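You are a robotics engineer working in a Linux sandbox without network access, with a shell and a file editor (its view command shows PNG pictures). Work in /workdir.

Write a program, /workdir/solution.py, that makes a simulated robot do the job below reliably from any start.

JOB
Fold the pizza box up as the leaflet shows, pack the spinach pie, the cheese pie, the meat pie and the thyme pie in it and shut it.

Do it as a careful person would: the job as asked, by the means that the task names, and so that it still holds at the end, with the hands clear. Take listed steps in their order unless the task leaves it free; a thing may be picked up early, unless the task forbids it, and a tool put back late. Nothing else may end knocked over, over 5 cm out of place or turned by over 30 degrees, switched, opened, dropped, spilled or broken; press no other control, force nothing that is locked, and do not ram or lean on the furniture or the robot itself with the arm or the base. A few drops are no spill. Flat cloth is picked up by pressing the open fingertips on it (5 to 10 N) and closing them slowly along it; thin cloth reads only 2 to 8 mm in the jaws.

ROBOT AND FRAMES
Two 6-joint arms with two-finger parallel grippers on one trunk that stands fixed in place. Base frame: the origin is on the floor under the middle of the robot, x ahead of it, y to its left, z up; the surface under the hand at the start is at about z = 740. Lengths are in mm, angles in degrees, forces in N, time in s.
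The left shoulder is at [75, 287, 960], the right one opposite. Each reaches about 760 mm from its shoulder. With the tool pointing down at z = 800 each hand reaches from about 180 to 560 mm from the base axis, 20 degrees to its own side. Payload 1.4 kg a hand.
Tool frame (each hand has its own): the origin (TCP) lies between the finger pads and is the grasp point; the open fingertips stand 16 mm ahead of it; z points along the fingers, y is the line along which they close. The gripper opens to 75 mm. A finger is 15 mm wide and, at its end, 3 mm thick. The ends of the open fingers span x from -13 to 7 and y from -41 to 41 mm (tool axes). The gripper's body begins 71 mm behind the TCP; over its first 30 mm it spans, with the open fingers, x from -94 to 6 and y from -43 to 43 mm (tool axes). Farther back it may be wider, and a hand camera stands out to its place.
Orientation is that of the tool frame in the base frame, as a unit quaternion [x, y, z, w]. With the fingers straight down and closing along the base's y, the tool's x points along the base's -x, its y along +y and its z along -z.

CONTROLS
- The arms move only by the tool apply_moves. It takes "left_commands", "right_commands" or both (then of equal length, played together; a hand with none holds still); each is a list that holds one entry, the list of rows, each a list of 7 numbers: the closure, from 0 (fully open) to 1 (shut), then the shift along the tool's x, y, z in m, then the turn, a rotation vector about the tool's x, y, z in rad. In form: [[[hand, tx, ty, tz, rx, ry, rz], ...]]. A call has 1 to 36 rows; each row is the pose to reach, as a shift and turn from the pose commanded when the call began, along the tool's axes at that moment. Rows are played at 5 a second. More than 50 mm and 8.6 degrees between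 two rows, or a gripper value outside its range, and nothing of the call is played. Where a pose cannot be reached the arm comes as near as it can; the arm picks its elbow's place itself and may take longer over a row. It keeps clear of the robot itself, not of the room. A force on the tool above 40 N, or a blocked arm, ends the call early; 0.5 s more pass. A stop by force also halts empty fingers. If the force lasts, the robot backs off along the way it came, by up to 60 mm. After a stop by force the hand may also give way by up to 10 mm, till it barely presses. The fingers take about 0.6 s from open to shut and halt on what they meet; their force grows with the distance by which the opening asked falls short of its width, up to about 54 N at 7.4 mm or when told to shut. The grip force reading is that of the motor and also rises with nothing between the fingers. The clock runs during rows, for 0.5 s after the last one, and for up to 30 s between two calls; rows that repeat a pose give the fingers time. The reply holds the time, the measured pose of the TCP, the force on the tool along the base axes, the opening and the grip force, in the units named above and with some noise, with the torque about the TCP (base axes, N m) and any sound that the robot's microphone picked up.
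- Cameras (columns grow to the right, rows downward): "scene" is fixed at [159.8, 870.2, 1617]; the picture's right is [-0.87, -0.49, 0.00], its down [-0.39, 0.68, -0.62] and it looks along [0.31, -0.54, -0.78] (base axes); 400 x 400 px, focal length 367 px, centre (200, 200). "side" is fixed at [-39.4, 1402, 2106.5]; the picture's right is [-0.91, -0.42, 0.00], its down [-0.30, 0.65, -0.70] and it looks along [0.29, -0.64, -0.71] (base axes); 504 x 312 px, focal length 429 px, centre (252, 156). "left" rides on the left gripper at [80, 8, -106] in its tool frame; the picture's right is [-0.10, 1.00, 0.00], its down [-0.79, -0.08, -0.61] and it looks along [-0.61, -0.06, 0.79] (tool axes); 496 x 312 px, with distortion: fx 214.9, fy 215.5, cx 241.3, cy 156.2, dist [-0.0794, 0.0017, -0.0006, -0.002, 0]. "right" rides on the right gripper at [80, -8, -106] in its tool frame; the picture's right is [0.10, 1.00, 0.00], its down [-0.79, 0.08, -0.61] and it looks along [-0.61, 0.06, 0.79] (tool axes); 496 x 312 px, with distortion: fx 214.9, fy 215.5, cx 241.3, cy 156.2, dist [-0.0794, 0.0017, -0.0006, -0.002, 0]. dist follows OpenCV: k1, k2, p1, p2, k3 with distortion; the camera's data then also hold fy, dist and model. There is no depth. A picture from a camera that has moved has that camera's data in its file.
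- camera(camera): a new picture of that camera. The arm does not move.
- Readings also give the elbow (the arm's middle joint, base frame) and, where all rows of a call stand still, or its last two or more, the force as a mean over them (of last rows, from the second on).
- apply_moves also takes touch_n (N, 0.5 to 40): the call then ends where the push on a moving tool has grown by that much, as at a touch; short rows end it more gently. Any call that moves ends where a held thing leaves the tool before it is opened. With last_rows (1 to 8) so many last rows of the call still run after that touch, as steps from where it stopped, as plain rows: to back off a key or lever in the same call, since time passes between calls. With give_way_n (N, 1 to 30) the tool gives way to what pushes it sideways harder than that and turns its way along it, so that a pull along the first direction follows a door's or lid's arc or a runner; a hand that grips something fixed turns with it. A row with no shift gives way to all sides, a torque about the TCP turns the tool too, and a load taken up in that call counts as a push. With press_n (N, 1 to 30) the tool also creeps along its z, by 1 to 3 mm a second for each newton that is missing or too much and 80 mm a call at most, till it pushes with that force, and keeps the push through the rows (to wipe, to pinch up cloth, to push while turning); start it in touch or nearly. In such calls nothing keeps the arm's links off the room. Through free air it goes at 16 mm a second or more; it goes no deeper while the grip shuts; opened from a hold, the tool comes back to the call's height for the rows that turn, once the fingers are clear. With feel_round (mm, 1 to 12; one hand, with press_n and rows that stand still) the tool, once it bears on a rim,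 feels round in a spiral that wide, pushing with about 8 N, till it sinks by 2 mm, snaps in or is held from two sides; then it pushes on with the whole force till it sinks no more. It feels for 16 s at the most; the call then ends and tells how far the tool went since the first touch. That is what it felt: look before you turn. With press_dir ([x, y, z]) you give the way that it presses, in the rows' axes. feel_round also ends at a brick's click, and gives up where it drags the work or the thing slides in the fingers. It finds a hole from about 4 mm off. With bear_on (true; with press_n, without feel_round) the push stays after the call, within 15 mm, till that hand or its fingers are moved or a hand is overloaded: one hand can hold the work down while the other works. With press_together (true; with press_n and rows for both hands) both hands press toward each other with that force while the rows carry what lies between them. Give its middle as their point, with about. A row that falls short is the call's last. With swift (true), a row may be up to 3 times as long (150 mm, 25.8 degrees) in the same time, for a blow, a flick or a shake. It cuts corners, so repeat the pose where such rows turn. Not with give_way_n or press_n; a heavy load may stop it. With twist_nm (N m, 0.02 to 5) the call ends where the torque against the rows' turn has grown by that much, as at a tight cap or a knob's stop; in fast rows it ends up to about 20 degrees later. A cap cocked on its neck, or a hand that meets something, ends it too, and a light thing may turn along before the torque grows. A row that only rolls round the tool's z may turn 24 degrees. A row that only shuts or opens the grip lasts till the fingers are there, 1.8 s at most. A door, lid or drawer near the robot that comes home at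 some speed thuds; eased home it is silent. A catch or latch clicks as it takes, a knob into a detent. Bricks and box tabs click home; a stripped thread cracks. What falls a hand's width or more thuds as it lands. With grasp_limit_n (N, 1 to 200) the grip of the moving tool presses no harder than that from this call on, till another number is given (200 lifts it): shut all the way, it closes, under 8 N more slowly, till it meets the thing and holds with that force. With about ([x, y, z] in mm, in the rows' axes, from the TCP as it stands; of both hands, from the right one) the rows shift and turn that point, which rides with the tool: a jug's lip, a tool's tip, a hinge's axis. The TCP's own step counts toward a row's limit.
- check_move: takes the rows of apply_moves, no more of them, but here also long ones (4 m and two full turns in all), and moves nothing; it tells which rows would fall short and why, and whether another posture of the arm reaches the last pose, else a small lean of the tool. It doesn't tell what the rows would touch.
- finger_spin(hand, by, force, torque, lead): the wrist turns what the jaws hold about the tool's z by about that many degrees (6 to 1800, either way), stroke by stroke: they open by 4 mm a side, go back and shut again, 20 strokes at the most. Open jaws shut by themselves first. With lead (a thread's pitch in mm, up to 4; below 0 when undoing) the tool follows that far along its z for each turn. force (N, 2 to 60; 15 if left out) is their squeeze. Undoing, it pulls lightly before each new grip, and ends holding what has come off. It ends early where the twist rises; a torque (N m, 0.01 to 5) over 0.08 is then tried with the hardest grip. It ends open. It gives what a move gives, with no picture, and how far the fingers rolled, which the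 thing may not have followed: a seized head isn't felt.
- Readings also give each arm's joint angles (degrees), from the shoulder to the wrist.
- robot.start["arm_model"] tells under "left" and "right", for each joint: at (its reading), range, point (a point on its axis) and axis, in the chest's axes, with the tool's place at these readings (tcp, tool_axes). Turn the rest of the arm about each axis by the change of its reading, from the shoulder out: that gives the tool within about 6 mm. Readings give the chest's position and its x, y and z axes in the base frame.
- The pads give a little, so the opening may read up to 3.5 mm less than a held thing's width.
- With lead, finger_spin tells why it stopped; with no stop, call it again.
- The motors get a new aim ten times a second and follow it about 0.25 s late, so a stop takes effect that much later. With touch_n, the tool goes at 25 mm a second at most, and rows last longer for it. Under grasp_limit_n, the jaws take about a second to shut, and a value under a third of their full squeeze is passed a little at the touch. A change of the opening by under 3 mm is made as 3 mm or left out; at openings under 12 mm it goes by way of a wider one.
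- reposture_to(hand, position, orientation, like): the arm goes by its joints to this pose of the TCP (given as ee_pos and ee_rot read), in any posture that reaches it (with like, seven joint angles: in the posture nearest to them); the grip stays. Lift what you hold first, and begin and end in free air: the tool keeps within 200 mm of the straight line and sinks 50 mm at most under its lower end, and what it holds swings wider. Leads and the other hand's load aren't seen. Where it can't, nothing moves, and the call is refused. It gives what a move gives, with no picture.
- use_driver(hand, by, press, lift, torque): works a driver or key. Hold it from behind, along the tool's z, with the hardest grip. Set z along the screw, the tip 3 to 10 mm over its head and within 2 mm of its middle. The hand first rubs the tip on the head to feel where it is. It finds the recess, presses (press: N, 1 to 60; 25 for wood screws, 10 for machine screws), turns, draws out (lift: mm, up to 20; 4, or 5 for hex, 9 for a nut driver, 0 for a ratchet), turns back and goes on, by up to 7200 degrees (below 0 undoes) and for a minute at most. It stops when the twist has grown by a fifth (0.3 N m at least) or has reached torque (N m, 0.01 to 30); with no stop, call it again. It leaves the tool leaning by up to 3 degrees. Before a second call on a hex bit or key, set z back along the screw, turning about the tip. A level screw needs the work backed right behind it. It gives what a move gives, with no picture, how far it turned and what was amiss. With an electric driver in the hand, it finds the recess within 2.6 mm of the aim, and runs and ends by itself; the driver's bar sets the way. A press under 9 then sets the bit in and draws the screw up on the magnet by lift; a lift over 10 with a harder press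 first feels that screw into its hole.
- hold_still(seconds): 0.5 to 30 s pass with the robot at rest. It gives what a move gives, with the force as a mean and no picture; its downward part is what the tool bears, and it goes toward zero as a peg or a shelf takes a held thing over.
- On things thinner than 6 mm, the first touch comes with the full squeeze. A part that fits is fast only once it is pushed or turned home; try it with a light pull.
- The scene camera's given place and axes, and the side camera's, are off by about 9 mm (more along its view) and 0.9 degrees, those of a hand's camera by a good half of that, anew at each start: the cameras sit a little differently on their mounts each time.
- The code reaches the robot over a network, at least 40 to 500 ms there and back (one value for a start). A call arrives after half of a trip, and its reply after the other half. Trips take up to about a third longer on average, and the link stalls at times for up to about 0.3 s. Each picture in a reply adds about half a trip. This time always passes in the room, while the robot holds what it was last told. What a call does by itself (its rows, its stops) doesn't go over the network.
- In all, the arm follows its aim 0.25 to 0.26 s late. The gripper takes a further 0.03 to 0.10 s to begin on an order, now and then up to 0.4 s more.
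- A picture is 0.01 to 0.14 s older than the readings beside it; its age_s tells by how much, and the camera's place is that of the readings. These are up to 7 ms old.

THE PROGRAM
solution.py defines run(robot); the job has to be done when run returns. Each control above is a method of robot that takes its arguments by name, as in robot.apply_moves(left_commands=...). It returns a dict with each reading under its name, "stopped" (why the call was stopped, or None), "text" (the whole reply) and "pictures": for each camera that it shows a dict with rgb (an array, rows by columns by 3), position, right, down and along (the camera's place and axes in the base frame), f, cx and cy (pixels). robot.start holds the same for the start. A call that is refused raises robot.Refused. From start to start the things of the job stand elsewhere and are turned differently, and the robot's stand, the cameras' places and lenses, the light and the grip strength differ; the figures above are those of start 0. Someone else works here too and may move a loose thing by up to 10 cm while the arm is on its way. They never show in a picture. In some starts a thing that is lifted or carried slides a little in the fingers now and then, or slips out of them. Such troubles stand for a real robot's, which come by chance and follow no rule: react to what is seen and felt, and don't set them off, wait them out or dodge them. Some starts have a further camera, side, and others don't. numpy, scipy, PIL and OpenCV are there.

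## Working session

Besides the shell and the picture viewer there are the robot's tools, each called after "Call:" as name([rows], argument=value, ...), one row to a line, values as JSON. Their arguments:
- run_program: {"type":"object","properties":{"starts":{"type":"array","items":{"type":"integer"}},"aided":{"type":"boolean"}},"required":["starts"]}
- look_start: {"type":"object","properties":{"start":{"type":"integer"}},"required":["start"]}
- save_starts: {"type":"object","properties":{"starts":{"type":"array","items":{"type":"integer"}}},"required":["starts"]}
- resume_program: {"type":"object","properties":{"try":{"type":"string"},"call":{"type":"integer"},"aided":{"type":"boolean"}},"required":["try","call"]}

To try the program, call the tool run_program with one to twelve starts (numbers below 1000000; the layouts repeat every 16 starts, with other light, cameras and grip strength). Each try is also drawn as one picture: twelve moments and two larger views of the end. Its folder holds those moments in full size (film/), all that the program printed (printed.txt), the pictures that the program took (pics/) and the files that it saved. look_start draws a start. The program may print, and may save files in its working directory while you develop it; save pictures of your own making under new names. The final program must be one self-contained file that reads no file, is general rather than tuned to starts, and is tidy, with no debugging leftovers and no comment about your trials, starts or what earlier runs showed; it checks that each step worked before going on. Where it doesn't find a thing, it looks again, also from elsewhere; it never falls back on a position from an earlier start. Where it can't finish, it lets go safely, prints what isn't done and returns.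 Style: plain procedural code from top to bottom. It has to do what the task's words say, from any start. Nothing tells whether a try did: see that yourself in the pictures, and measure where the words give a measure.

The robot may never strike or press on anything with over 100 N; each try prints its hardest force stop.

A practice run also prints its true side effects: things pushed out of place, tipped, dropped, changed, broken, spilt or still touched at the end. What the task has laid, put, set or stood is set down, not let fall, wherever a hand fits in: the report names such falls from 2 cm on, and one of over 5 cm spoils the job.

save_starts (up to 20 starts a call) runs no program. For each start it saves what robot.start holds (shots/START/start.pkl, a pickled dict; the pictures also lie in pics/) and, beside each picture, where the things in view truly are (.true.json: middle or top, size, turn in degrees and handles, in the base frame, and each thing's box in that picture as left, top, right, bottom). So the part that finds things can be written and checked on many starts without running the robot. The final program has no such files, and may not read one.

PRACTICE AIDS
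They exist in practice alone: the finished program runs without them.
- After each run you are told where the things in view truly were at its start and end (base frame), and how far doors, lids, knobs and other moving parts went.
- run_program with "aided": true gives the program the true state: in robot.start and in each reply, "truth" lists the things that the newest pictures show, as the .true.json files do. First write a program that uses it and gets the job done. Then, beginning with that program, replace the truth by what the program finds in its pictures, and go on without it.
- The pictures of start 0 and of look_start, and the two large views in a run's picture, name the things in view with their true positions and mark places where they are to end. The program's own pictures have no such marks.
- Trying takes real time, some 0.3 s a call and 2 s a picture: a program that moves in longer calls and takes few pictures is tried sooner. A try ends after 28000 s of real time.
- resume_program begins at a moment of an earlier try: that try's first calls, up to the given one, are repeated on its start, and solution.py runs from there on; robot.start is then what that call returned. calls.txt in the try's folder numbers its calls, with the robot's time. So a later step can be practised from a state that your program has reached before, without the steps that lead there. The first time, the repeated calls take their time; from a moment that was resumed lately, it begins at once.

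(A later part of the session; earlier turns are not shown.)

```bash
cd /workdir && sed -n 380,709p src/50_steps.py
```

```text
    style = choose(job, hand, [(spot, lean, side) for spot in spots for lean in leans for side in (1, -1)], poses_of, 15)
    if style is None:
        raise Failed("the %s hand finds no place to hold the box" % hand)
    above, (p, R, _) = poses_of(style)
    travel(job, hand, *above)
    recheck(job, hand)
    follow(job, hand, [(p + 5 * UP, R, 36)], speed=12, rest=0)
    follow(job, hand, [(p - 5 * UP, R, 36)], speed=3, rest=0)
    for _ in range(3):
        follow(job, hand, [(*pressing(job, hand, p, R, newtons, p + R @ TIP), 36)], rest=2)
        if force_on(job, hand)[2] > 0.7 * newtons:
            return [above, (p + 6 * UP, R, 36)]
        p = p - 5 * UP
    raise Failed("the %s hand does not find the box under it" % hand)


def facing_from(job, hand, u, v):
    """The direction from an arm's foot to a point of the box, in degrees from its u axis."""
    away = (at(job, u, v, 0) - job.arm[hand].points[0]) @ heading(job)
    return np.degrees(np.arctan2(away[1], away[0]))


def let_go(job, hand, hold):
    follow(job, hand, hold[::-1], speed=12)
    unsettle(job, 2, 0.5)


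# ---------------------------------------------------------------- the ears

def ear_grip(job, name, side, angle, rise):
    """The pose with the jaws round an ear that is bent by this angle, and the wrist over its crease."""
    u, v = np.sign(PANELS[name][1])
    lean = 30 * np.cos(np.radians(job.x[CREASE[PANELS[name][0]]])) * max(0, 1 - angle / 60)
    way = heading(job) @ (-u * np.sin(np.radians(angle)), v * np.cos(np.radians(angle)), 0)
    R = tool_axes(rising(way, -90 if side > 0 else -66), side * cross(way, UP))
    return at(job, u * (96.5 + lean), v * 98.3, 33 + rise) + 46 * way - R @ TIP, R


def fold_ear(job, name, bend=146):
    """Takes an ear between the jaws and turns it about its crease, far enough for it to stay square."""
    start = job.x[CREASE[name]]

    def poses_of(style):
        return [(*ear_grip(job, name, style[0], angle, rise), 40)
                for angle, rise in ((start + style[1], 50), (start + style[1], 0), (50, 0), (100, 0), (bend, 0))]

    style = choose(job, "left", [(side, lead) for lead in (0, 15, 28) for side in (1, -1)], poses_of, 12)
    if style is None:
        raise Failed("the %s is out of reach" % name)
    side, first, wide = style[0], start + style[1], 40 + style[1]
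    travel(job, "left", *ear_grip(job, name, side, first, 50), wide)
    recheck(job, "left")
    follow(job, "left", [(*ear_grip(job, name, side, first, 0), wide)], grasp_limit_n=22)
    follow(job, "left", [(*ear_grip(job, name, side, first, 0), 0)], rest=6)
    held = 0.8 < opening_of(job, "left") < 6
    if held:
        follow(job, "left", [(*ear_grip(job, name, side, angle, 0), 0) for angle in np.linspace(first, bend, 24)], spin=7.5, rest=22)
        LOGP(name, style, opening_of(job, "left"), TRUE(job, name, PANELS[name][0]))
        first = rest_angle(bend)
        follow(job, "left", [(*ear_grip(job, name, side, angle, 0), 0) for angle in np.linspace(bend, first, 10)], spin=7.5)
        loosen(job, CREASE[name], 3, first)
    follow(job, "left", [(*ear_grip(job, name, side, first, 0), 26)], rest=3)
    follow(job, "left", [(*ear_grip(job, name, side, first, 50), 26)], speed=14)
    wall = CREASE[PANELS[name][0]]
    loosen(job, wall, 1.5, min(job.x[wall], 91) if held else job.x[wall])
    unsettle(job, 3, 1)
    observe(job, "left", "scene", guesses=[[(CREASE[name], 8, angle)] for angle in (start, 40)])
    if job.x[CREASE[name]] < 70:
        raise Failed("the %s does not stay in" % name)


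# ---------------------------------------------------------------- the front wall

def toward(degrees):
    """The direction of a panel, inward and upward, that has been turned this far up from lying flat."""
    return np.array([-np.cos(np.radians(degrees)), np.sin(np.radians(degrees))])


def stage(tip, force, tilt, opening):
    """The pushing fingertip's place and force (inward, up) from the front crease, the hand's tilt and its opening."""
    return SimpleNamespace(tip=np.array(tip, float), force=np.array(force, float), tilt=tilt, opening=opening)


def lifting_stage(front):
    bent = min(front / 16, 1)
    wall = front + 15 * bent
    face = max(wall, 65)
    edge = 53.2 * toward(front) + 6.7 * toward(front + 8 * bent) + 52 * toward(wall)
    force = bent * 2.3 * toward((front + wall) / 2 + 90) - 1.5 * unit(edge)
    return stage(edge - min(17, edge[1] - 3) * toward(face) - 2 * toward(face + 90), force, -40, 0)


def leaning_stage(tip, force, tilt):
    """A stage with the outer fingertip against the upright front wall."""
    return stage(tip, force, tilt, (tip[0] + HALF_CARD) / np.cos(np.radians(tilt)))


def between(a, b):
    count = int(max(np.linalg.norm(b.tip - a.tip) / 5, abs(b.opening - a.opening) / 3.2, np.linalg.norm(b.force - a.force) / 2, 1))
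    return [stage(*(x + (y - x) * (i + 1) / count for x, y in zip(vars(a).values(), vars(b).values()))) for i in range(count)]


def rolling_pose(job, style, stage, back=0.0):
    """The hand's pose at a stage of the roll, its push and the point where that acts."""
    along, side, swing = style
    crease, out = hinge(job, "front", along)
    point = crease + (back - stage.tip[0]) * out + stage.tip[1] * UP
    p, R = jaws(out, side, stage.tilt, point, stage.opening)
    lean = turn(out, swing)
    return point + lean @ (p - point), lean @ R, stage.force[1] * UP - stage.force[0] * out, point


def clamp_side(job):
    """Holds the near wall upright, and the box down by it, with the left hand. Gives the way out."""
    hand, u = "left", PANELS["near side"][1][0]
    top = u - 30 * np.cos(np.radians(job.x[CREASE["near side"]]))

    def poses_of(style):
        return [(*wall_grip(job.x[:3], top, *style, rise), 50) for rise in (60, 0)]

    style = choose(job, hand, [(v, side) for v in (40, 55, 20) for side in (1, -1)], poses_of, 15)
    if style is None:
        raise Failed("the near wall is out of reach")
    travel(job, hand, *poses_of(style)[0])
    recheck(job, hand)
    above, low = poses_of(style)
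    follow(job, hand, [low], grasp_limit_n=200)
    p, R = wall_grip(job.x[:3], u, *style, 0)
    R = heading(job) @ turn((0, 1, 0), 2) @ heading(job).T @ R
    follow(job, hand, [(p, R, 0)], rest=6)
    if not 0.5 < opening_of(job, hand) < 6:
        raise Failed("the left hand does not find the near wall")
    loosen(job, CREASE["near side"], 1, 90)
    unsettle(job, 4, 1.5)
    return [above, (p, R, 50), (p, R, 50), (p, R, 0)]


def roll_front(job, hold):
    """Lifts the front wall by the edge of its inner wall, rolls that over the ears and squeezes the two together."""
    hand = "right"
    lift = [lifting_stage(front) for front in np.arange(7, 52, 4.0)]
    over = [stage((-32, 82), (2.4, 0.3), -40, 25), stage((-16, 83), (2.2, 0), -40, 45), stage((0, 84), (2.2, 0), -40, 56),
            stage((10, 84), (5, -0.5), -40, 56), stage((18, 81), (6.5, -2.5), -40, 56), stage((26, 75), (4.5, -3.5), -40, 56),
            stage((31, 66), (3.5, -4.5), -40, 56)]
    down = [stage((33, 56), (4, -7), -40, 48), leaning_stage((33, 46), (4, -8), -32), leaning_stage((31, 35), (4, -6), -18),
            leaning_stage((29, 23), (3, -4), -5), leaning_stage((28, 9), (2, -3), 0)]
    shut = [leaning_stage((9, 9), (1, 0), 0)]

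    def poses_of(style):
        return [(*rolling_pose(job, style, stage)[:2], stage.opening) for stage in lift[::3] + over + down + shut]

    styles = [(along, side, swing) for swing in (0, 15, 28) for along in (0, 22, -22) for side in (1, -1)]
    style = choose(job, hand, styles, poses_of, 15)
    if style is None:
        raise Failed("the front wall is out of reach")
    p, R = rolling_pose(job, style, lift[0], 18)[:2]
    travel(job, hand, p + 70 * UP, R, 0)
    recheck(job, hand)
    p, R = rolling_pose(job, style, lift[0], 18)[:2]
    follow(job, hand, [(p + 6 * UP, R, 0)], grasp_limit_n=200)
    settle(job, hand, p + 6 * UP, R, 0, within=1.5)
    aim, axes = aimed_pose(job, hand)
    follow(job, hand, [(aim - 11 * UP, axes, 0)], speed=3)
    felt_height(job, hand, TIP, 2.8)
    p, R = hold[-1][:2]
    tip, pivot = turn(heading(job)[:, 0], -5), at(job, 0, 110, 0)
    follow(job, "left", [(pivot + tip @ (p - pivot) + 8 * UP, tip @ R, 0)], speed=6, spin=2, rest=2)
    under = rolling_pose(job, style, lift[0], -2)[:2]
    follow(job, hand, [(*under, 0)], speed=6)
    settle(job, hand, *under, 0, within=2)
    follow(job, "left", [(p, R, 0), (*bearing(job, "left", p, R, -24 * UP, p + R @ TIP), 0)], speed=6, spin=2, rest=2)
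    TELL(job, 'under %s' % (style,), hand, 'front top inner ns fs ffe nfe')
    last = lift[0]
    for part in (lift, over[:3], over[3:], down, shut):
        way, steps, last = [], [step for a, b in zip([last] + part, part) for step in between(a, b)], part[-1]
        for step in steps:
            p, R, force, point = rolling_pose(job, style, step)
            way.append((*bearing(job, hand, p, R, force, point), step.opening))
        follow(job, hand, way, speed=14, spin=5, rest=2, sliding=True)
        TELL(job, 'plan %s %.0f' % (to_box(job, point)[1:], step.opening), hand, 'front top inner ns fs ffe nfe')
    keep(job, 'down')


def lean_back(job, hand, point, degrees):
    """The turn that leans a hand at this point back toward its arm's foot, which lengthens its reach."""
    return turn(unit(cross(point - job.arm[hand].points[0], UP)), degrees)


def latch_front(job):
    """Squeezes the rolled front wall and pushes it down between the pads till both its tabs click home."""
    hand = "right"
    for _ in range(3):
        move_jaws(job, hand, 0, 5, grasp_limit_n=200, sliding=True)
        TELL(job, 'squeezed', hand, 'front top inner ns fs ffe nfe')
        if not 6 < opening_of(job, hand) < 16:
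            break
        move_jaws(job, hand, 0, 7, grasp_limit_n=22, sliding=True)
        resume(job, hand)
        p, R = aimed_pose(job, hand)
        follow(job, hand, [(*pressing(job, hand, p, R, 28, p + R @ TIP), 0)], rest=5, speed=4, sliding=True)
        TELL(job, 'pushed', hand, 'front top inner ns fs ffe nfe')
        follow(job, hand, [(*pose(job, hand), 0)], speed=14, sliding=True)
        resume(job, hand)
        if job.clicks >= 2:
            break
        move_jaws(job, hand, 16, 3, sliding=True)
        follow(job, hand, [(p, R, 16)], speed=6, sliding=True)
    move_jaws(job, hand, 34, 3)
    p, R = aimed_pose(job, hand)
    follow(job, hand, [(p + 30 * UP, R, 34), (p + 68 * UP - 4 * heading(job)[:, 1], lean_back(job, hand, p, 10) @ R, 34)])


# ---------------------------------------------------------------- the lid

def lid_point(job, back, lid, local):
    """Where a point of the lid, given as on the flat blank, is at these angles of the back wall and the lid."""
    box = job.x[BOX].copy()
    box[CREASE["back"]], box[CREASE["lid"]] = back, lid
    return placed(panel_frames(box), [NAMES.index("lid")], np.array([local], float))[0]


def raise_back(job):
    """Takes the lid by a wing and swings it up till the back wall stands."""
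    hand = "left"

    def grip(style, angle, rise=0.0):
        name, v, side, leans = style
        R = heading(job) @ turn((1, 0, 0), np.interp(angle, (0, 90), leans)) @ tool_axes(-UP, (side, 0, 0))
        return lid_point(job, angle, 0, (PANELS[name][1][0], v, 19)) - R @ (TIP + (0, 0, rise)), R

    def poses_of(style):
        return [(*grip(style, angle, rise), 40) for angle, rise in ((0, 50), (0, 0), (45, 0), (90, 0), (48, 55))]

    styles = [(name, v, side, leans) for leans in ((-22, 28), (-12, 20), (-12, 5), (0, 10))
              for name in ("near wing", "far wing") for v in (275, 245) for side in (1, -1)]
    style = choose(job, hand, styles, poses_of, 12)
    if style is None:
        raise Failed("the lid's wings are out of reach")
    travel(job, hand, *grip(style, 0, 50), 40)
    recheck(job, hand)
    follow(job, hand, [(*grip(style, 0), 40)], grasp_limit_n=20)
    follow(job, hand, [(*grip(style, 0), 0)], rest=6)
    if not 0.8 < opening_of(job, hand) < 6:
        raise Failed("the left hand does not find the lid's wing")
    follow(job, hand, [(*grip(style, angle), 0) for angle in np.linspace(0, 92, 19)], speed=18, spin=6, rest=20)
    TELL(job, 'back 90 %s' % (style,), hand, 'back lid fw nw flap')
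    follow(job, hand, [(*grip(style, angle), 0) for angle in np.linspace(92, 48, 9)], speed=18, spin=6)
    follow(job, hand, [(*grip(style, 48), 30)], rest=3)
    follow(job, hand, [(*grip(style, 48, 55), 30)], speed=14)
    loosen(job, CREASE["back"], 6, 30)
    loosen(job, CREASE["lid"], 1.5, -1)


def poking_pose(job, style, inward, height):
    """The right hand's shut fingers, pointing into the box, with their end at a place from the front crease."""
    along, side, lean, swing = style
    crease, out = hinge(job, "front", along)
    ahead = turn(UP, -swing) @ -out
    R = tool_axes(rising(ahead, lean - 90), side * rising(ahead, lean))
    return crease - inward * out + height * UP - R @ TIP, R


def guard_front(job):
    """Sets the right fingertips before the front wall, so that the box can't slide away."""
    styles = [(0, side, lean, swing) for lean in (62, 55) for swing in (10, 25) for side in (1, -1)]
    style = choose(job, "right", styles, lambda style: [(*poking_pose(job, style, *place), 0) for place in
                                                        ((-40, 85), (-4, 42), (22, 61))], 12)
    if style is None:
        raise Failed("the front wall is out of reach")
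    travel(job, "right", *poking_pose(job, style, -40, 85), 0)
    recheck(job, "right")
    follow(job, "right", [(*poking_pose(job, style, -14, 42), 0)], grasp_limit_n=200)
    settle(job, "right", *poking_pose(job, style, -14, 42), 0, within=1.5)
    aim, axes = aimed_pose(job, "right")
    follow(job, "right", [(aim + 9 * heading(job)[:, 1], axes, 0)], speed=5)
    LOGP('guard', style)
    return style


def shut_lid(job, guard):
    """Pushes the lid over from behind with the fingertips, tucks its flap in and presses it home."""
    hand = "left"
    start = job.x[CREASE["back"]], job.x[CREASE["lid"]]

    def push(style, back, lid, off=0.0):
        out, lean = np.array(style) * np.interp(lid, (35, 72), (1, 0.4))
        behind = heading(job)[:, 1]
        R = heading(job) @ turn((0, 1, 0), -out) @ turn((1, 0, 0), -lean) @ tool_axes(-UP, (0, 1, 0))
        slope = max(back + lid, 105 - lean)
        edge = lid_point(job, back, lid, (0, 349.7, -HALF_CARD))
        across = np.interp(slope, (90, 150), (3.5, 1.5)) * rising(behind, slope - 90) + off * behind
        return edge - np.interp(lid, (20, 75), (25, 36)) * rising(behind, slope) + across - R @ TIP, R

    def pressed(lid, newtons):
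        p, R = push(style, 90, lid)
        return (*bearing(job, hand, p, R, -newtons * UP, p + R @ TIP), 0)

    first = [(back, np.interp(back, (start[0], 90), (start[1], 6))) for back in np.linspace(start[0], 90, 10)]
    first += [(90, lid) for lid in (*range(14, 70, 6), 73.5)]
    style = choose(job, hand, [(out, lean) for lean in (20, 12) for out in (28, 40)],
                   lambda style: [(*push(style, *angles, 25), 0) for angles in first[:1]])
    if style is None:
        raise Failed("the lid is out of reach")
    p, R = push(style, *start, 25)
    travel(job, hand, p + 70 * UP, R, 0)
    follow(job, hand, [(p, R, 0)], grasp_limit_n=200)
    follow(job, hand, [(*push(style, *angles), 0) for angles in first], speed=14)
    settle(job, hand, *push(style, 90, 73.5), 0, within=1.5)
    TELL(job, 'lid 73.5 %s' % (style,), hand, 'back lid fw nw flap ns fs')
    keep(job, 'rests')
    follow(job, "right", [(*poking_pose(job, guard, *place), 0) for place in ((-12, 42), (-12, 74))], speed=8)
    settle(job, "right", *poking_pose(job, guard, -12, 74), 0, within=1.5)
    nudge(job, "right", 27 * heading(job)[:, 1])
    settle(job, "right", *poking_pose(job, guard, 15, 74), 0, tries=1, within=2)
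    TELL(job, 'poked', 'right', 'back lid flap')
    nudge(job, hand, push(style, 90, 76)[0] - push(style, 90, 73.5)[0])
    nudge(job, "right", -9 * UP - 2 * heading(job)[:, 1])
    nudge(job, hand, push(style, 90, 80)[0] - push(style, 90, 76)[0])
    TELL(job, 'lid in', hand, 'back lid flap')
    follow(job, "right", [(*poking_pose(job, guard, *place), 0) for place in ((-15, 66), (-50, 85))], speed=8)
    follow(job, hand, [pressed(lid, 3) for lid in (85, 88, 90)], speed=4)
    TELL(job, 'lid 90', hand, 'back lid fw nw flap')
    follow(job, hand, [pressed(90, 9)], speed=5, rest=25)
    p, R = push(style, 90, 90)
    follow(job, hand, [(p + 8 * UP, R, 0)], speed=5)
    follow(job, hand, [(p + 80 * UP, R, 0)])
    loosen(job, CREASE["back"], 2, 88)
    loosen(job, CREASE["lid"], 3, 91)
    unsettle(job, 4, 1)
```

```bash
cd /workdir && cat src/60_pies.py src/70_job.py
```

```text
# ---------------------------------------------------------------- the tray

def level(point, height):
    return np.array([point[0], point[1], TABLE + height])


def see_tray(job, near, reach, distance=290):
    """Looks for the tray with the right hand's camera. Gives that view, or None if it doesn't show the tray."""
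    if not view_from(job, "right", level(near, 0), distance):
        return None
    view = look(job, "right")[0]
    place, score = find_tray(job, view, np.asarray(near, float), reach)
    if score < 0.42:
        return None
    job.tray = place
    return view


def locate_tray(job):
    """Finds the tray, searching the table to the right of the box if it isn't where it is expected."""
    spots = [(x, y) for y in (-150, -300, -20) for x in (420, 600)]
    if job.tray is None:
        place, score = find_tray(job, look(job, "scene")[0], np.array([480.0, -200.0]), 300)
        first = [place[:2]] if score > 0.35 else []
    else:
        first = [job.tray[:2]]
    for spot in first + spots:
        if see_tray(job, spot, 200, 350) and (view := see_tray(job, job.tray[:2], 50)):
            return view
    raise Failed("the tray is not to be found")


def table_end(job, views):
    """How far to the right of the tray the table is seen to go on."""
    x, y = job.tray[:2]
    plans = [from_above(job, view, (x - 90, y - 420), (x + 90, y - 135), 5.0, 0) for view in views]
    pale = sum((plan.known & (plan.light > 0.4) & (plan.warmth < 0.22)).sum(0) for plan in plans)
    known = sum(plan.known.sum(0) for plan in plans)
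    return plans[0].grid[0, pale <= 0.6 * known + 3, 1].max(initial=y - 420) + 5


def rim_grip(place, style, rise):
    """The pose with the jaws astride the middle of one of the tray's four rims."""
    quarter, side, lean = style
    out = turn(UP, place[2] + quarter)[:, 0]
    R = tool_axes(rising(side * cross(UP, out), lean - 90), side * out)
    return level(place, TRAY_FLOOR + 2.5 + rise) + (94 if quarter % 180 else 84) * out - R @ TIP, R


def touch_down(job, hand, p, R, opening, height):
    """Feels for the surface that should lie a little under the fingertips at this pose, and learns its height."""
    follow(job, hand, [(p + 8 * UP, R, opening)], speed=8)
    settle(job, hand, p + 8 * UP, R, opening, within=1.5)
    for step in (11, 5, 5, 5, 5):
        before, (aim, axes) = pose(job, hand)[0][2], aimed_pose(job, hand)
        follow(job, hand, [(aim - step * UP, axes, opening)], speed=3)
        if before - pose(job, hand)[0][2] < 0.4 * step:
            break
    LOGP('   touch %.1f' % (pose(job, hand)[0][2] - p[2]))
    felt_height(job, hand, TIP, height)


def slide_tray(job, goal):
    """Slides the tray by its rim to a place."""
    hand = "right"
    for _ in range(4):
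        goal[2] = job.tray[2] + (goal[2] - job.tray[2] + 90) % 180 - 90
        if np.linalg.norm((goal - job.tray) * (1, 1, 1.5)) < 16:
            return
        way = np.degrees(np.arctan2(*(goal - job.tray)[1::-1])) - job.tray[2]
        quarters = sorted((0, 90, 180, 270), key=lambda quarter: -abs(np.cos(np.radians(quarter - way))))
        styles = [(quarter, side, lean) for lean in (0, 12, 24, 34, 42) for quarter in quarters for side in (1, -1)]
        style = choose(job, hand, styles, lambda style: [(*rim_grip(place, style, rise), 24)
                                                         for place in (job.tray, goal) for rise in (70, 0)], 14)
        if style is None:
            raise Failed("the tray's rim is out of reach")
        travel(job, hand, *rim_grip(job.tray, style, 110), 75)
        place, score = find_tray(job, look(job, hand)[0], job.tray[:2], 30)
        LOGP('   slide', style, goal, place, '%.2f' % score)
        place[2] = job.tray[2] + (place[2] - job.tray[2] + 90) % 180 - 90
        if score > 0.3 and abs(place[2] - job.tray[2]) < 8:
            start = job.tray = place
            follow(job, hand, [(*rim_grip(start, style, 30), 24)], speed=14, grasp_limit_n=200)
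            touch_down(job, hand, *rim_grip(start, style, 0), 24, 3)
            follow(job, hand, [(*rim_grip(start, style, 1), 24)], rest=0)
            settle(job, hand, *rim_grip(start, style, 0), 24, within=1.5)
            move_jaws(job, hand, 0, 5)
            if 0.5 < opening_of(job, hand) < 8:
                follow(job, hand, [(*rim_grip(start + share * (goal - start), style, 3), 0)
                                   for share in np.linspace(0, 1, 5)], speed=8, spin=2)
                settle(job, hand, *rim_grip(goal, style, 1), 0, within=3)
                job.tray, job.tray_slid = goal.copy(), True
            move_jaws(job, hand, 22, 3)
            follow(job, hand, [(*rim_grip(job.tray, style, 70), 22)])
        locate_tray(job)
    raise Failed("the tray does not slide to its place")


def clear_tray(job):
    """Slides the tray, if need be, out of the way of the box's front and well within reach."""
    locate_tray(job)
    if job.tray_home is None:
        job.tray_home = job.tray.copy()
    view_from(job, "right", level(job.tray[:2] - (0, 190), 0), 330)
    end = table_end(job, look(job, "right", "scene"))
    x = max(FRONT_PLACE[0], job.first_x - 85)
    front = placed(panel_frames(np.r_[x, FRONT_PLACE[1:], np.zeros(14)]), EDGE_PANEL, EDGE_POINT)[EDGE_PANEL >= NAMES.index("front")]
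    half_width = (TRAY @ turn(UP, job.tray[2])[:2, :2].T)[:, 1].max()

    def trouble(place):
        reach = np.linalg.norm(place[:2] - job.arm["right"].points[0][:2])
        crowding = max(0, 35 - from_tray(place, front)) + max(0, 20 - from_tray(place, np.array([level((x, FRONT_PLACE[1] - 160), 0)])))
        return np.linalg.norm(place - job.tray) + 6 * crowding + 6 * max(0, reach - 550)

    places = [job.tray + (dx, dy, 0) for dx in range(-150, 41, 10) for dy in range(-240, 41, 10)]
    places = [place for place in places if place[0] >= min(job.tray[0], job.first_x - 10) and
              place[1] >= min(job.tray[1], end + half_width - 15) and (place[0] <= job.tray[0] or place[0] < job.far_limit - 130)]
    goal = min(places, key=trouble)
    LOGP('tray', job.tray, 'end', end, 'goal', goal)
    if np.linalg.norm(goal - job.tray) > 28:
        slide_tray(job, goal)


def push_box(job, length):
    """Pushes the box back by its front wall."""
    def pose_at(style, v, height):
        R = heading(job) @ turn(UP, -style[1]) @ tool_axes(rising(np.array([0, 1, 0]), style[0] - 90), (-1, 0, 0))
        return at(job, 0, v, height) - R @ TIP, R, 0

    path = [(-125, 85), (-125, 25), (length - 106, 25), (length - 125, 25), (length - 135, 85)]
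    style = choose(job, "right", [(lean, swing) for lean in (30, 40) for swing in (0, 20, 35)],
                   lambda style: [pose_at(style, *place) for place in path[:2]] + [pose_at(style, path[2][0], 110)], 12)
    if style is None:
        raise Failed("the front wall is out of reach")
    travel(job, "right", *pose_at(style, *path[0]))
    recheck(job, "right")
    follow(job, "right", [pose_at(style, *place) for place in path[1:]], speed=7)
    for index, value in enumerate(at(job, 0, length, 0)[:2]):
        loosen(job, index, 10, value)
    unsettle(job, 0, 6)
    survey(job, 0)


def return_tray(job):
    """Puts the tray back where it stood."""
    locate_tray(job)
    if job.tray_home is None or not job.tray_slid:
        return
    box = placed(panel_frames(job.x[BOX]), EDGE_PANEL, EDGE_POINT)
    length = next(length for length in range(0, 400, 5) if from_tray(job.tray_home, box + length * heading(job)[:, 1]) > 22)
    if length:
        push_box(job, length + 8)
    slide_tray(job, job.tray_home.copy())


# ---------------------------------------------------------------- the pies

GENTLE = 3.2
SLOTS = [(30, 34), (-42, 34), (30, -38), (-42, -38)]
SLOTS += [(u, v) for u in (-55, -25, 10, 50) for v in (-52, -10, 25, 58)]


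def floor_at(job, point):
    """The height of what a pie at this point stands on."""
    if from_tray(job.tray, level(point, 0)) == 0:
        return TRAY_FLOOR
    return 2 * HALF_CARD if from_card(panel_frames(job.x[BOX]), level(point, HALF_CARD)) == 0 else 0.0


def pie_grip(point, floor, way, lean, rise):
    """The pose with the pads round a pie's middle, the fingers leaning toward a direction."""
    ahead = turn(UP, way)[:, 0]
    R = tool_axes(rising(ahead, lean - 90), cross(UP, ahead))
    return level(point, floor + 3.5 + rise) + (1 + 0.13 * lean) * ahead - R @ TIP, R


def pie_ways(name, place):
    """The directions from which a pie can be taken by two parallel sides, each with the point between those."""
    if name == "spinach":
        return [(place[2] + corner + side, place[:2] + 6 * turn(UP, place[2] + corner)[:2, 0])
                for corner in (0, 120, 240) for side in (90, -90)]
    return [(place[2] + way, place[:2]) for way in range(0, 360, 90 if name == "meat" else 15)]


def see_pie(job, name, first):
    """Finds a pie, looking first round one point, then all round the tray and the box. Gives it and the others seen."""
    tray, box = job.tray[:2], job.x[:2]
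    for spot in [first, tray, box, (tray + box) / 2] + [tray + step for step in ((0, -120), (-120, 0), (120, 0), (0, 120))]:
        if not view_from(job, "right", level(spot, 0), 270):
            continue
        view = look(job, "right")[0]
        found = {each: find_pie(job, view, each, spot, 130, floor_at(job, spot)) for each in PIES}
        LOGP('   see', name, spot, ' '.join('%.2f' % score for _, score in found.values()), found[name][0])
        if found[name][1] > 0.42:
            return found.pop(name)[0], [place[:2] for place, score in found.values() if score > 0.42]
    raise Failed("the %s pie is not to be found" % name)


def finger_room(point, way, opening, others, walls):
    """The room that the open fingertips have round a point, to other pies and to the walls round them."""
    tips = np.array([turn(UP, way)[:2, :2] @ (x, side * (opening / 2 + 4)) for x in (-14, 0, 10) for side in (1, -1)]) + point
    place, half = walls
    to_walls = np.abs(half - np.abs((tips - place[:2]) @ turn(UP, place[2])[:2, :2])).min()
    return min([to_walls] + [np.linalg.norm(tips - other, axis=1).min() - 29 for other in others])


def grip_style(job, ways, floor, opening, others, walls, leans):
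    """The handiest of the directions (with their points) and leans for the right hand to stand astride a pie."""
    def awkwardness(style):
        way, point, lean = style
        away = point - job.arm["right"].points[0][:2]
        askew = abs((way - np.degrees(np.arctan2(away[1], away[0])) + 180) % 360 - 180)
        return 0.4 * askew + abs(lean - leans[0]) + 12 * max(0, 7 - finger_room(point, way, opening, others, walls))

    styles = sorted([(way, point, lean) for way, point in ways for lean in leans], key=awkwardness)
    return choose(job, "right", styles[:60], lambda style: [(*pie_grip(style[1], floor, style[0], style[2], rise), opening)
                                                            for rise in (70, 0)], 6)


def slot_style(job, opening, lean):
    """A free place in the box, and how the hand stands there, leaning as nearly by so much as may be."""
    others = list(job.packed.values())
    leans = [lean] + [each for each in (0, 8, 16, 22, 28, 34) if each != lean]
    for slot in SLOTS:
        point = at(job, *slot, 0)[:2]
        if all(np.linalg.norm(point - other) > 63 for other in others):
            ways = [(job.x[2] + way, point) for way in range(-30, 121, 15)]
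            if style := grip_style(job, ways, 2 * HALF_CARD, opening, others, (job.x[:3], (88, 90)), leans):
                return style
    raise Failed("no free place in the box is in reach")


def carry_pie(job, name, place, others):
    """Takes a pie gently, carries it low and sets it down in the box. Gives where it should now be."""
    hand, floor, wide = "right", floor_at(job, place), 74 if name == "spinach" else 68
    lean = slot_style(job, wide - 5, 10)[2]
    walls = (job.tray, (82, 92)) if floor == TRAY_FLOOR else (job.x[:3], (95, 95))
    style = grip_style(job, pie_ways(name, place), floor, wide, others, walls, [lean, 0, 8, 16, 22, 28, 34, 40])
    if style is None:
        raise Failed("the %s pie is out of reach" % name)
    way, point, lean = style
    slot_way, slot, slot_lean = slot_style(job, wide - 5, lean)
    travel(job, hand, *pie_grip(point, floor, way, lean, 70), 75)
    seen, score = find_pie(job, look(job, hand)[0], name, place[:2], 25, floor)
    LOGP(name, 'take %.0f %d' % (way, lean), seen - place, '%.2f' % score, 'put %.0f %d' % (slot_way, slot_lean), to_box(job, level(slot, 0))[:2])
    if score < 0.38:
        return place[:2]
    way, point = min(pie_ways(name, seen if PIES[name][1] else np.r_[seen[:2], way]), key=lambda option: abs((option[0] - way + 180) % 360 - 180))
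    follow(job, hand, [(*pie_grip(point, floor, way, lean, 26), wide)], speed=12, grasp_limit_n=GENTLE)
    settle(job, hand, *pie_grip(point, floor, way, lean, 26), wide, within=1.5)
    grip = pie_grip(point, floor, way, lean, 0)
    touch_down(job, hand, *grip, wide, floor + 0.5 + 4 * np.sin(np.radians(lean)))
    follow(job, hand, [(grip[0] + UP, grip[1], wide)], rest=0)
    settle(job, hand, *grip, wide, within=1.5)
    move_jaws(job, hand, 0, 10)
    width = opening_of(job, hand)
    if not 34 < width < 64:
        move_jaws(job, hand, wide, 5)
        follow(job, hand, [(*pie_grip(point, floor, way, lean, 70), wide)])
        return point
    slot_way, low = way + (slot_way - way + 180) % 360 - 180, 1.5 + 26 * abs(np.sin(np.radians(slot_lean - lean)))
    path = [pie_grip(point, floor, way, lean, rise) for rise in (5, 30)]
    for share in np.linspace(0, 1, 13):
        spot = point + share * (slot - point)
        from_box = np.linalg.norm(np.maximum(np.abs((spot - job.x[:2]) @ heading(job)[:2, :2]) - 104, 0))
        path.append(pie_grip(spot, floor, way + share * (slot_way - way), lean + share * (slot_lean - lean), np.interp(from_box, (55, 110), (66, 30))))
    down = pie_grip(slot, 2 * HALF_CARD, slot_way, slot_lean, low)
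    stopped = follow(job, hand, [(*step, 0) for step in path], speed=11)
    LOGP('   held %.1f %.1f -> %.1f' % (width, job.reading['right_grip_force'], opening_of(job, hand)))
    if opening_of(job, hand) < 25:
        nudge(job, hand, 15 * UP)
        return pose(job, hand)[0][:2]
    if stopped:
        follow(job, hand, [(*path[-1], 0)])
    settle(job, hand, *path[-1], 0, tries=1, within=2)
    nudge(job, hand, down[0] + 6 * UP - path[-1][0])
    settle(job, hand, *down, 0, within=1.5)
    move_jaws(job, hand, wide - 5, 5)
    nudge(job, hand, 66 * UP)
    return slot


def pack_pie(job, name):
    """Carries a pie over till it is seen to lie well inside the box."""
    if name in job.packed:
        return
    locate_tray(job)
    spot = job.tray[:2]
    for _ in range(6):
        place, others = see_pie(job, name, spot)
        if np.abs((place[:2] - job.x[:2]) @ heading(job)[:2, :2]).max() < 61:
            job.packed[name] = place[:2]
            LOGP('   packed', to_box(job, level(place, 0))[:2], [(t['centre'], t['tilt']) for t in [job.robot.truth.get(name + ' pie')] if t])
            return
        spot = carry_pie(job, name, place, others)
    raise Failed("the %s pie does not get into the box" % name)
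# ---------------------------------------------------------------- the job

WALL_PLACE, FRONT_PLACE = (398, 230, 2), (385, 120, 6)
EARS = ("near back ear", "far back ear", "far front ear", "near front ear")


def find_blank(job):
    """Finds the flat blank, and learns from looking at it how the left arm truly stands."""
    job.x[:3] = 430, 200, 0
    for spot in (None, (430, 250), (400, 450), (480, 50)):
        if spot:
            park(job, "right")
            view_from(job, "left", level(spot, 0), 420)
        views = look(job, "scene", "left") if spot else look(job, "scene")
        place, score = max((find_box(job, view) for view in views), key=lambda found: found[1])
        fit = supposing(job, views, list(zip(range(3), (30, 30, 4), place)))
        if score > 0.4 and fit.share > 0.5:
            break
    else:
        raise Failed("the blank is not to be found")
    job.x, job.P = fit.x, fit.P
    calibrate(job, "left", [(0, 60, 330, 0, 0), (0, 200, 300, 50, 0), (0, -60, 300, -60, 0),
                            (-40, 30, 260, -90, 10), (-40, 30, 260, 90, 10)])
    job.first_x = job.x[0]
    job.far_limit = placed(panel_frames(job.x[BOX]), EDGE_PANEL, EDGE_POINT)[:, 0].max() + 55


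def make_room(job):
    park(job, "left")
    calibrate(job, "right", [(0, -150, 330, 0, 0), (0, -170, 280, 40, 10)])
    clear_tray(job)
    park(job, "right")


def raise_sides(job):
    first, second = ("near side", "far side") if job.first_x >= 400 else ("far side", "near side")
    raise_flap(job, first, 50)
    for name in (second, first):
        shift_box(job, WALL_PLACE)
        raise_flap(job, name, 84 if name == "far side" else 64)


def fold_ears(job):
    shift_box(job, WALL_PLACE)
    survey(job, 200, 90)
    calibrate(job, "right", [(0, -120, 330, 0, 0), (0, -150, 280, -60, 0), (0, -120, 280, 50, 10), (0, -60, 260, -50, 20)])
    for u, names in ((-62, EARS[:3]), (62, EARS[3:])):
        names = [name for name in names if job.x[CREASE[name]] < 70]
        if names:
            hold = hold_box(job, "right", [(u, -195)], facing_from(job, "right", u, -195), (34, 25), 16)
            for name in names:
                fold_ear(job, name)
            survey(job, 100, 0)
            let_go(job, "right", hold)
    park(job, "right")


def fold_front(job):
    shift_box(job, FRONT_PLACE)
    hold = clamp_side(job)
    job.clicks = 0
    roll_front(job, hold)
    latch_front(job)
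    park(job, "right")
    let_go(job, "left", hold)
    for name, angle in (("front", 89.5), ("top", 81), ("inner", 98), ("near side", 89), ("far side", 89)):
        loosen(job, CREASE[name], 1, angle)
    survey(job, -60, 0, guesses=[[(CREASE[name], 10, angle) for name in ("front", "top", "inner")] for angle in (10, 50)])
    if job.x[CREASE["front"]] < 80 or job.clicks < 2:
        raise Failed("the front wall's tabs are not home")


def raise_lid_flaps(job):
    for name, overhang in (("near wing", 20), ("far wing", 85), ("flap", 85)):
        if job.x[CREASE[name]] < 83:
            shift_box(job, FRONT_PLACE, overhang)
            survey(job, 250)
            raise_flap(job, name, 83)


def raise_back_wall(job):
    shift_box(job, FRONT_PLACE)
    hold = hold_box(job, "right", [(35, 20), (35, 0), (10, 0), (0, -20)], 80, (35, 28), 13)
    raise_back(job)
    let_go(job, "right", hold)
    park(job, "right")
    survey(job, 200, 0, 330, guesses=[[(CREASE["back"], 6, angle)] for angle in (5, 48)])
    if job.x[CREASE["back"]] < 12:
        raise Failed("the back wall does not stay up")


def pack_pies(job):
    park(job, "left")
    for name in PIES:
        pack_pie(job, name)
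    park(job, "right")


def shut_box(job):
    survey(job, 200, 0, 330)
    shut_lid(job, guard_front(job))
    park(job, "right")
    survey(job, 0, 0, 300, guesses=[[(CREASE["back"], 6, back), (CREASE["lid"], 8, lid)] for back, lid in ((85, 72), (70, 45))])
    if job.x[CREASE["back"]] + job.x[CREASE["lid"]] < 174:
        raise Failed("the lid is not shut")


def tidy_up(job):
    park(job, "left")
    return_tray(job)
    park(job, "right")


def back_off(job):
    """Lets go of whatever the hands hold, lifts them clear and looks again."""
    for hand in HANDS[::-1]:
        try:
            resume(job, hand)
            p, R = aimed_pose(job, hand)
            if p[2] < TABLE + 130:
                move_jaws(job, hand, min(opening_of(job, hand) + 20, 75), 4)
                follow(job, hand, [(p + 30 * UP, R, job.grip[hand]), (p + 80 * UP, lean_back(job, hand, p, 12) @ R, job.grip[hand])])
            park(job, hand)
        except (Failed, job.robot.Refused) as trouble:
            print("The %s hand could not draw back: %s." % (hand, trouble))
    unsettle(job, 8, 3)
    observe(job, "scene", "left")


STEPS = [("find the blank", find_blank), ("make room", make_room), ("raise the side walls", raise_sides),
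         ("fold the ears in", fold_ears), ("roll the front wall over", fold_front),
         ("raise the lid's wings and flap", raise_lid_flaps), ("raise the back wall", raise_back_wall),
         ("pack the pies", pack_pies), ("shut the lid", shut_box), ("put the tray back", tidy_up)]
```

```bash
cd /workdir && cat src/80_dev.py dry.py
```

```text
# ---- development aids
import pickle, os
np.set_printoptions(precision=1,suppress=True,linewidth=220)
TRUE_NAME={'pizza box '+a:b for a,b in {'left side':'near side','right side':'far side','left front ear':'near front ear','right front ear':'far front ear','left back ear':'near back ear','right back ear':'far back ear','front wall':'front','wall top':'top','inner wall':'inner','back wall':'back','lid':'lid','left lid wing':'near wing','right lid wing':'far wing','lid flap':'flap'}.items()}
SHORT={n:(''.join(w[0] for w in n.split()) if ' ' in n else n) for n in NAMES}
LOG=[]
def true_text(reply,skip0=True):
    T=reply.get('truth') or []
    return ' '.join(f"{SHORT[TRUE_NAME[t['name']]]}={t['now']:.1f}" for t in T if t['name'] in TRUE_NAME and (abs(t['now'])>0.6 or not skip0))+' |'+' '.join(f" {t['centre']} {t['yaw']} tilt {t['tilt']}" for t in T if t['name']=='pizza box')
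class Spy:
    def __init__(s,robot): s.r=robot; s.start=robot.start; s.Refused=robot.Refused; s.n=0; s.last=robot.start; s.job=None; s.truth={}; s.aided='truth' in robot.start
    def __getattr__(s,name):
        def call(**kw):
            o=getattr(s.r,name)(**kw); s.n+=1
            if name=='camera':
                for t in o.get('truth') or []: s.truth[t['name']]=t
                LOG.append(dict(n=s.n,cam=kw['camera'],pic=o['pictures'][kw['camera']],read={k:v for k,v in s.last.items() if k not in('pictures','text')},truth=o.get('truth'),x=None if s.job is None else s.job.x.copy(),P=None if s.job is None else s.job.P.astype(np.float32)))
                s.cam=o
            elif 'left_ee_pos' in o:
                s.last=o
                extra=[l for l in o['text'].split('\n') if l.split(':')[0] not in o or 'sound' in l or 'heard' in l]
                if o['stopped'] or extra: print('   #%d'%s.n,(o['stopped'] or '').split(';')[0][11:],*extra)
            return o
        return call
def spy_begin(robot,state=None):
    spy=Spy(robot)
    if state is None: job=begin(spy)
    else:
        job=SimpleNamespace(**pickle.load(open(state,'rb'))); job.robot=spy; spy.n=job.n; spy.last=job.reading
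    if isinstance(job.tray,tuple): job.tray=np.r_[job.tray[0][:2],np.degrees(np.arctan2(job.tray[1][1,0],job.tray[1][0,0]))]
    spy.job=job
    return job
def keep(job,tag=''):
    d={k:v for k,v in vars(job).items() if k!='robot'}; d['n']=job.robot.n; d['reading']={k:v for k,v in job.reading.items() if k!='pictures'}
    pickle.dump(d,open(f'state_{job.robot.n}.pkl','wb')); print('== kept',job.robot.n,tag)
def dump(): pickle.dump(LOG,open('log.pkl','wb'))
def to_box(job,p): return (p-[job.x[0],job.x[1],TABLE])@turn(UP,job.x[2])
def tell(job,hand,tag='',cam=None):
    p,R=pose(job,hand); a,Ra=aimed_pose(job,hand); o=job.reading; B=turn(UP,job.x[2])
    g=o[hand+'_opening']/2
    s=f"#{job.robot.n} {tag} tips {to_box(job,p+R@[2,-g,16])} {to_box(job,p+R@[2,g,16])} lag {(p-a)@B} {to_vector(R@Ra.T)@B} F {np.array(o.get(hand+'_mean force',o[hand+'_wrist_force']))@B} op {2*g} {o[hand+'_grip_force']}"
    if cam:
        look(job,cam); s+=' T: '+true_text(job.robot.cam)
    print(s)
def est(job): return str(job.x[:3])+' '+' '.join(f"{SHORT[n]}={job.x[i]:.0f}" for n,i in CREASE.items() if abs(job.x[i])>0.6)


MOVES=[]
_play=play
def play(job,hand,steps,**o):
    s=_play(job,hand,steps,**o)
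    MOVES.append(dict(x=job.x.copy(),n=job.robot.n,hand=hand,aim=steps[-1][0].copy(),q=job.q[hand].copy(),stop=s,read={k:v for k,v in job.reading.items() if k not in('pictures','text','truth')}))
    return s
def dump(): pickle.dump(LOG,open('log.pkl','wb')); pickle.dump(MOVES,open('moves.pkl','wb'))
def truth_of(job,name):
    if not job.robot.aided: return np.nan
    for cam in('scene','left','right'):
        look(job,cam)
        for t in job.robot.cam.get('truth') or []:
            if TRUE_NAME.get(t['name'])==name: return t['now']
    return np.nan
def LOGP(*a,when=True):
    if when: print(*a)
def DEBUG(job,site,tag):
    h=site.hand; o=opening_of(job,h); p,R=pose(job,h)
    print(f"  #{job.robot.n} {SHORT[site.name]} {tag} {site.along},{site.side} tilt {np.degrees(np.arcsin(R[2,1]*site.side)):.0f}/{site.tilt} op {o:.1f} true {truth_of(job,site.name):.0f}",end='')
def AFTER(job,name):
    t=truth_of(job,name); print(f' -> est {job.x[CREASE[name]]:.0f} true {t:.0f} at {job.x[:3]} sh {job.share:.2f}'+(' BAD' if abs(t-job.x[CREASE[name]])>8 else ''))
def TRUE(job,*names):
    return ' '.join(w for w in all_truth(job).split('|')[0].split() if w.split('=')[0] in [SHORT[n] for n in names])
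def cheat(job,cams=('scene','left')):
    for cam in cams:
        look(job,cam)
        for t in job.robot.cam.get('truth') or []:
            if t['name'] in TRUE_NAME: loosen(job,CREASE[TRUE_NAME[t['name']]],1,t['now'])
def all_truth(job,cams=('scene','left')):
    T={}
    for cam in cams if job.robot.aided else ():
        look(job,cam)
        for t in job.robot.cam.get('truth') or []: T[t['name']]=t
    return true_text({'truth':list(T.values())})
def TELL(job,tag,hand=None,only=None):
    if hand:
        p,R=pose(job,hand); a,Ra=aimed_pose(job,hand); B=heading(job); T=dict(w.split('=') for w in all_truth(job,('scene',hand)).split('|')[0].split())
        print(f"#{job.robot.n} {tag} tip {to_box(job,p+R@(TIP+(0,np.sign(R[:,1]@B[:,1])*opening_of(job,hand)/2,0)))} lag {np.round((p-a)@B).astype(int)} F {np.round(force_on(job,hand)@B).astype(int)} op {opening_of(job,hand)} T:",' '.join(f'{k}={float(T[k]):.0f}' for k in only.split() if k in T))
    else: print(f'#{job.robot.n}',tag,'est',est(job),'sh %.2f\n      T:'%job.share,re.sub(r'\.\d','',all_truth(job)))
def dev_tray(job):
    look(job,'scene'); P=np.array([t['centre'] for n,t in {**{t['name']:t for t in job.robot.start.get('truth') or []},**job.robot.truth}.items() if n.endswith(' pie')])
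    c=P.mean(0); z=(((P-c)[:,:2]@[1,1j])**4).sum(); job.tray=np.r_[c[:2],np.degrees(np.angle(-z))/4]; print('tray',len(P),c)
def resumed(robot):
    import glob
    for f in sorted(glob.glob('/workdir/runs/*/state_*.pkl'))[::-1][:400]:
        r=pickle.load(open(f,'rb'))['reading']
        if abs(r['time']-robot.start['time'])<3 and np.abs(np.array(r['left_ee_pos'])-robot.start['left_ee_pos']).max()<1.5 and np.abs(np.array(r['right_ee_pos'])-robot.start['right_ee_pos']).max()<1.5:
            print('state',f); return spy_begin(robot,f)
    raise Exception('no state')
"""kinematic dry run of solution.py: checks reach and row sizes. usage: dry.py starts..."""
import sys,types,numpy as np,io,contextlib,pickle,traceback,time
import lib0
for st in [int(a) for a in sys.argv[1:] if a[0]!='-'] or [9]:
    ROOM=[0]; G={'ROOM':ROOM}; exec(compile(open('solution.py').read().replace('    return min(room)','    ROOM[0]=room; return min(room)'),'solution.py','exec'),G)
    rows=[0]
    def play(job,hand,steps,**o):
        p0,R0=G['forward'](job.arm[hand],job.aim[hand])[:2]
        for q,g in steps:
            p,R=G['forward'](job.arm[hand],q)[:2]
            assert np.linalg.norm(p-p0)<50 and np.linalg.norm(G['to_vector'](R@R0.T))<8.6,'row too long'
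            p0,R0=p,R
        rows[0]+=len(steps)+3
        job.q[hand]=q.copy(); job.aim[hand]=q.copy(); job.grip[hand]=g; S=[f.name for f in traceback.extract_stack()]; job.clicks+='latch_front' in S; job.reading[hand+'_opening']=max(g,48 if 'pinch_flap' in S or 'carry_pie' in S else 9 if 'latch_front' in S else 2.5); job.reading[hand+'_wrist_force']=job.reading[hand+'_mean force']=[0,0,19]; job.told[hand]=(p,R)
    G['play']=play; G['DRY']=True
    _fv=G['fit_views']; G['fit_views']=lambda j,v,**k:_fv(j,v,**k) if v and v[0]!='view' else (j.x,j.P,np.ones((15,2))*20)
    G['look']=lambda job,*a:['view']*len(a); G['learn_mount']=lambda *a:False
    for n in('cheat','DEBUG','TELL','AFTER','tell','keep','dump','felt_height'): G[n]=lambda *a,**k:None
    G['truth_of']=G['all_truth']=lambda *a:20
    TR=lib0.truth(st); PI={n[:-4]:t for n,t in TR.items() if n.endswith(' pie')}; C0=np.mean([t['centre'][:2] for t in PI.values()],0)
    d=np.subtract(PI['thyme']['centre'],PI['spinach']['centre'])+np.subtract(PI['cheese']['centre'],PI['meat']['centre']); TY=np.degrees(np.arctan2(d[1],d[0]))-90
    G['find_tray']=lambda job,*a:((np.r_[C0,TY%180] if job.tray is None else job.tray.copy()),0.9)
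    def find_pie(job,view,n,near,*a):
        if n in getattr(job,'dry_in',{}): return np.r_[job.dry_in[n][:2],0],0.9
        return np.r_[PI[n]['centre'][:2]+job.tray[:2]-C0,PI[n]['yaw']+(-30 if n=='spinach' else 0)],0.9
    G['find_pie']=find_pie
    bp=lib0.boxpose(st); G['find_box']=lambda job,v:(np.array([bp['x'],bp['y'],bp['yaw']]),0.9)
    _cp=G['carry_pie']
    def carry(job,n,*a): r=_cp(job,n,*a); job.dry_in={**getattr(job,'dry_in',{}),n:r}; return r
    G['carry_pie']=carry
    G['TRUE']=lambda *a:''
    if '-vv' not in sys.argv: G['LOGP']=lambda *a,**k:None
    G['table_end']=lambda job,v:{0:-287,1:-428,6:-478,8:-378,15:-415,10:-410,11:-437,3:-437}.get(st,C0[1]-150)
    G['touch_down']=lambda job,hand,p,R,o,h:G['follow'](job,hand,[(p,R,o)])
    if '-vv' in sys.argv: G['TELL']=lambda job,tag,hand=None,only=None:hand or print('  ',tag,G['est'](job))
    if '-w' in sys.argv:
        _ch=G['choose']
        def why(job,hand,poses):
            q=G['MID_JOINTS']*1.0; fr=G['panel_frames'](job.x[:17]); out=[]
            for p,R,o in poses:
                q2,miss=G['inverse'](job.arm[hand],job.x[G['PART'][hand]],p,R,q)
                if miss>1: return out+['unreachable %.0f q %s'%(miss,np.round(q2))]
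                q=q2; lim=job.arm[hand].range; tl=np.minimum(q-lim[:,0],lim[:,1]-q)
                c=G['clearance'](job,hand,q,o,fr); r=ROOM[0]
                out.append('j%d:%.0f el%.0f c%d:%.0f'%(tl.argmin(),tl.min(),q[2],np.argmin(r),c))
            return out
        def choose(job,hand,styles,poses_of,enough=20):
            s=_ch(job,hand,styles,poses_of,enough)
            if s is None:
                print(' no style at',job.x[:3])
                for st in list(styles)[:12]: print('  ',st,why(job,hand,poses_of(st)))
            return s
        G['choose']=choose
    _sb=G['spy_begin']
    class R:
        start=lib0.load(st); Refused=Exception
        start['truth']=list(lib0.truth(st).values())
        hold_still=staticmethod(lambda **k:R.start); check_move=staticmethod(lambda **k:{'text':''})
    out=io.StringIO(); t=time.time()
    try:
        with contextlib.redirect_stdout(out): G['run'](R)
        F=[l[:230] for l in out.getvalue().split('\n') if 'FAILED' in l]
        print(st,*F) if F else print(st,'ok %ds/%dc; '%(rows[0]/5,time.time()-t),end='')
    except Exception as e:
        tb=traceback.extract_tb(e.__traceback__); print(st,'FAILED',repr(e),[(f.name,f.lineno) for f in tb[1:]])
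    if '-v' in sys.argv or '-vv' in sys.argv: print(out.getvalue(),end='')
```

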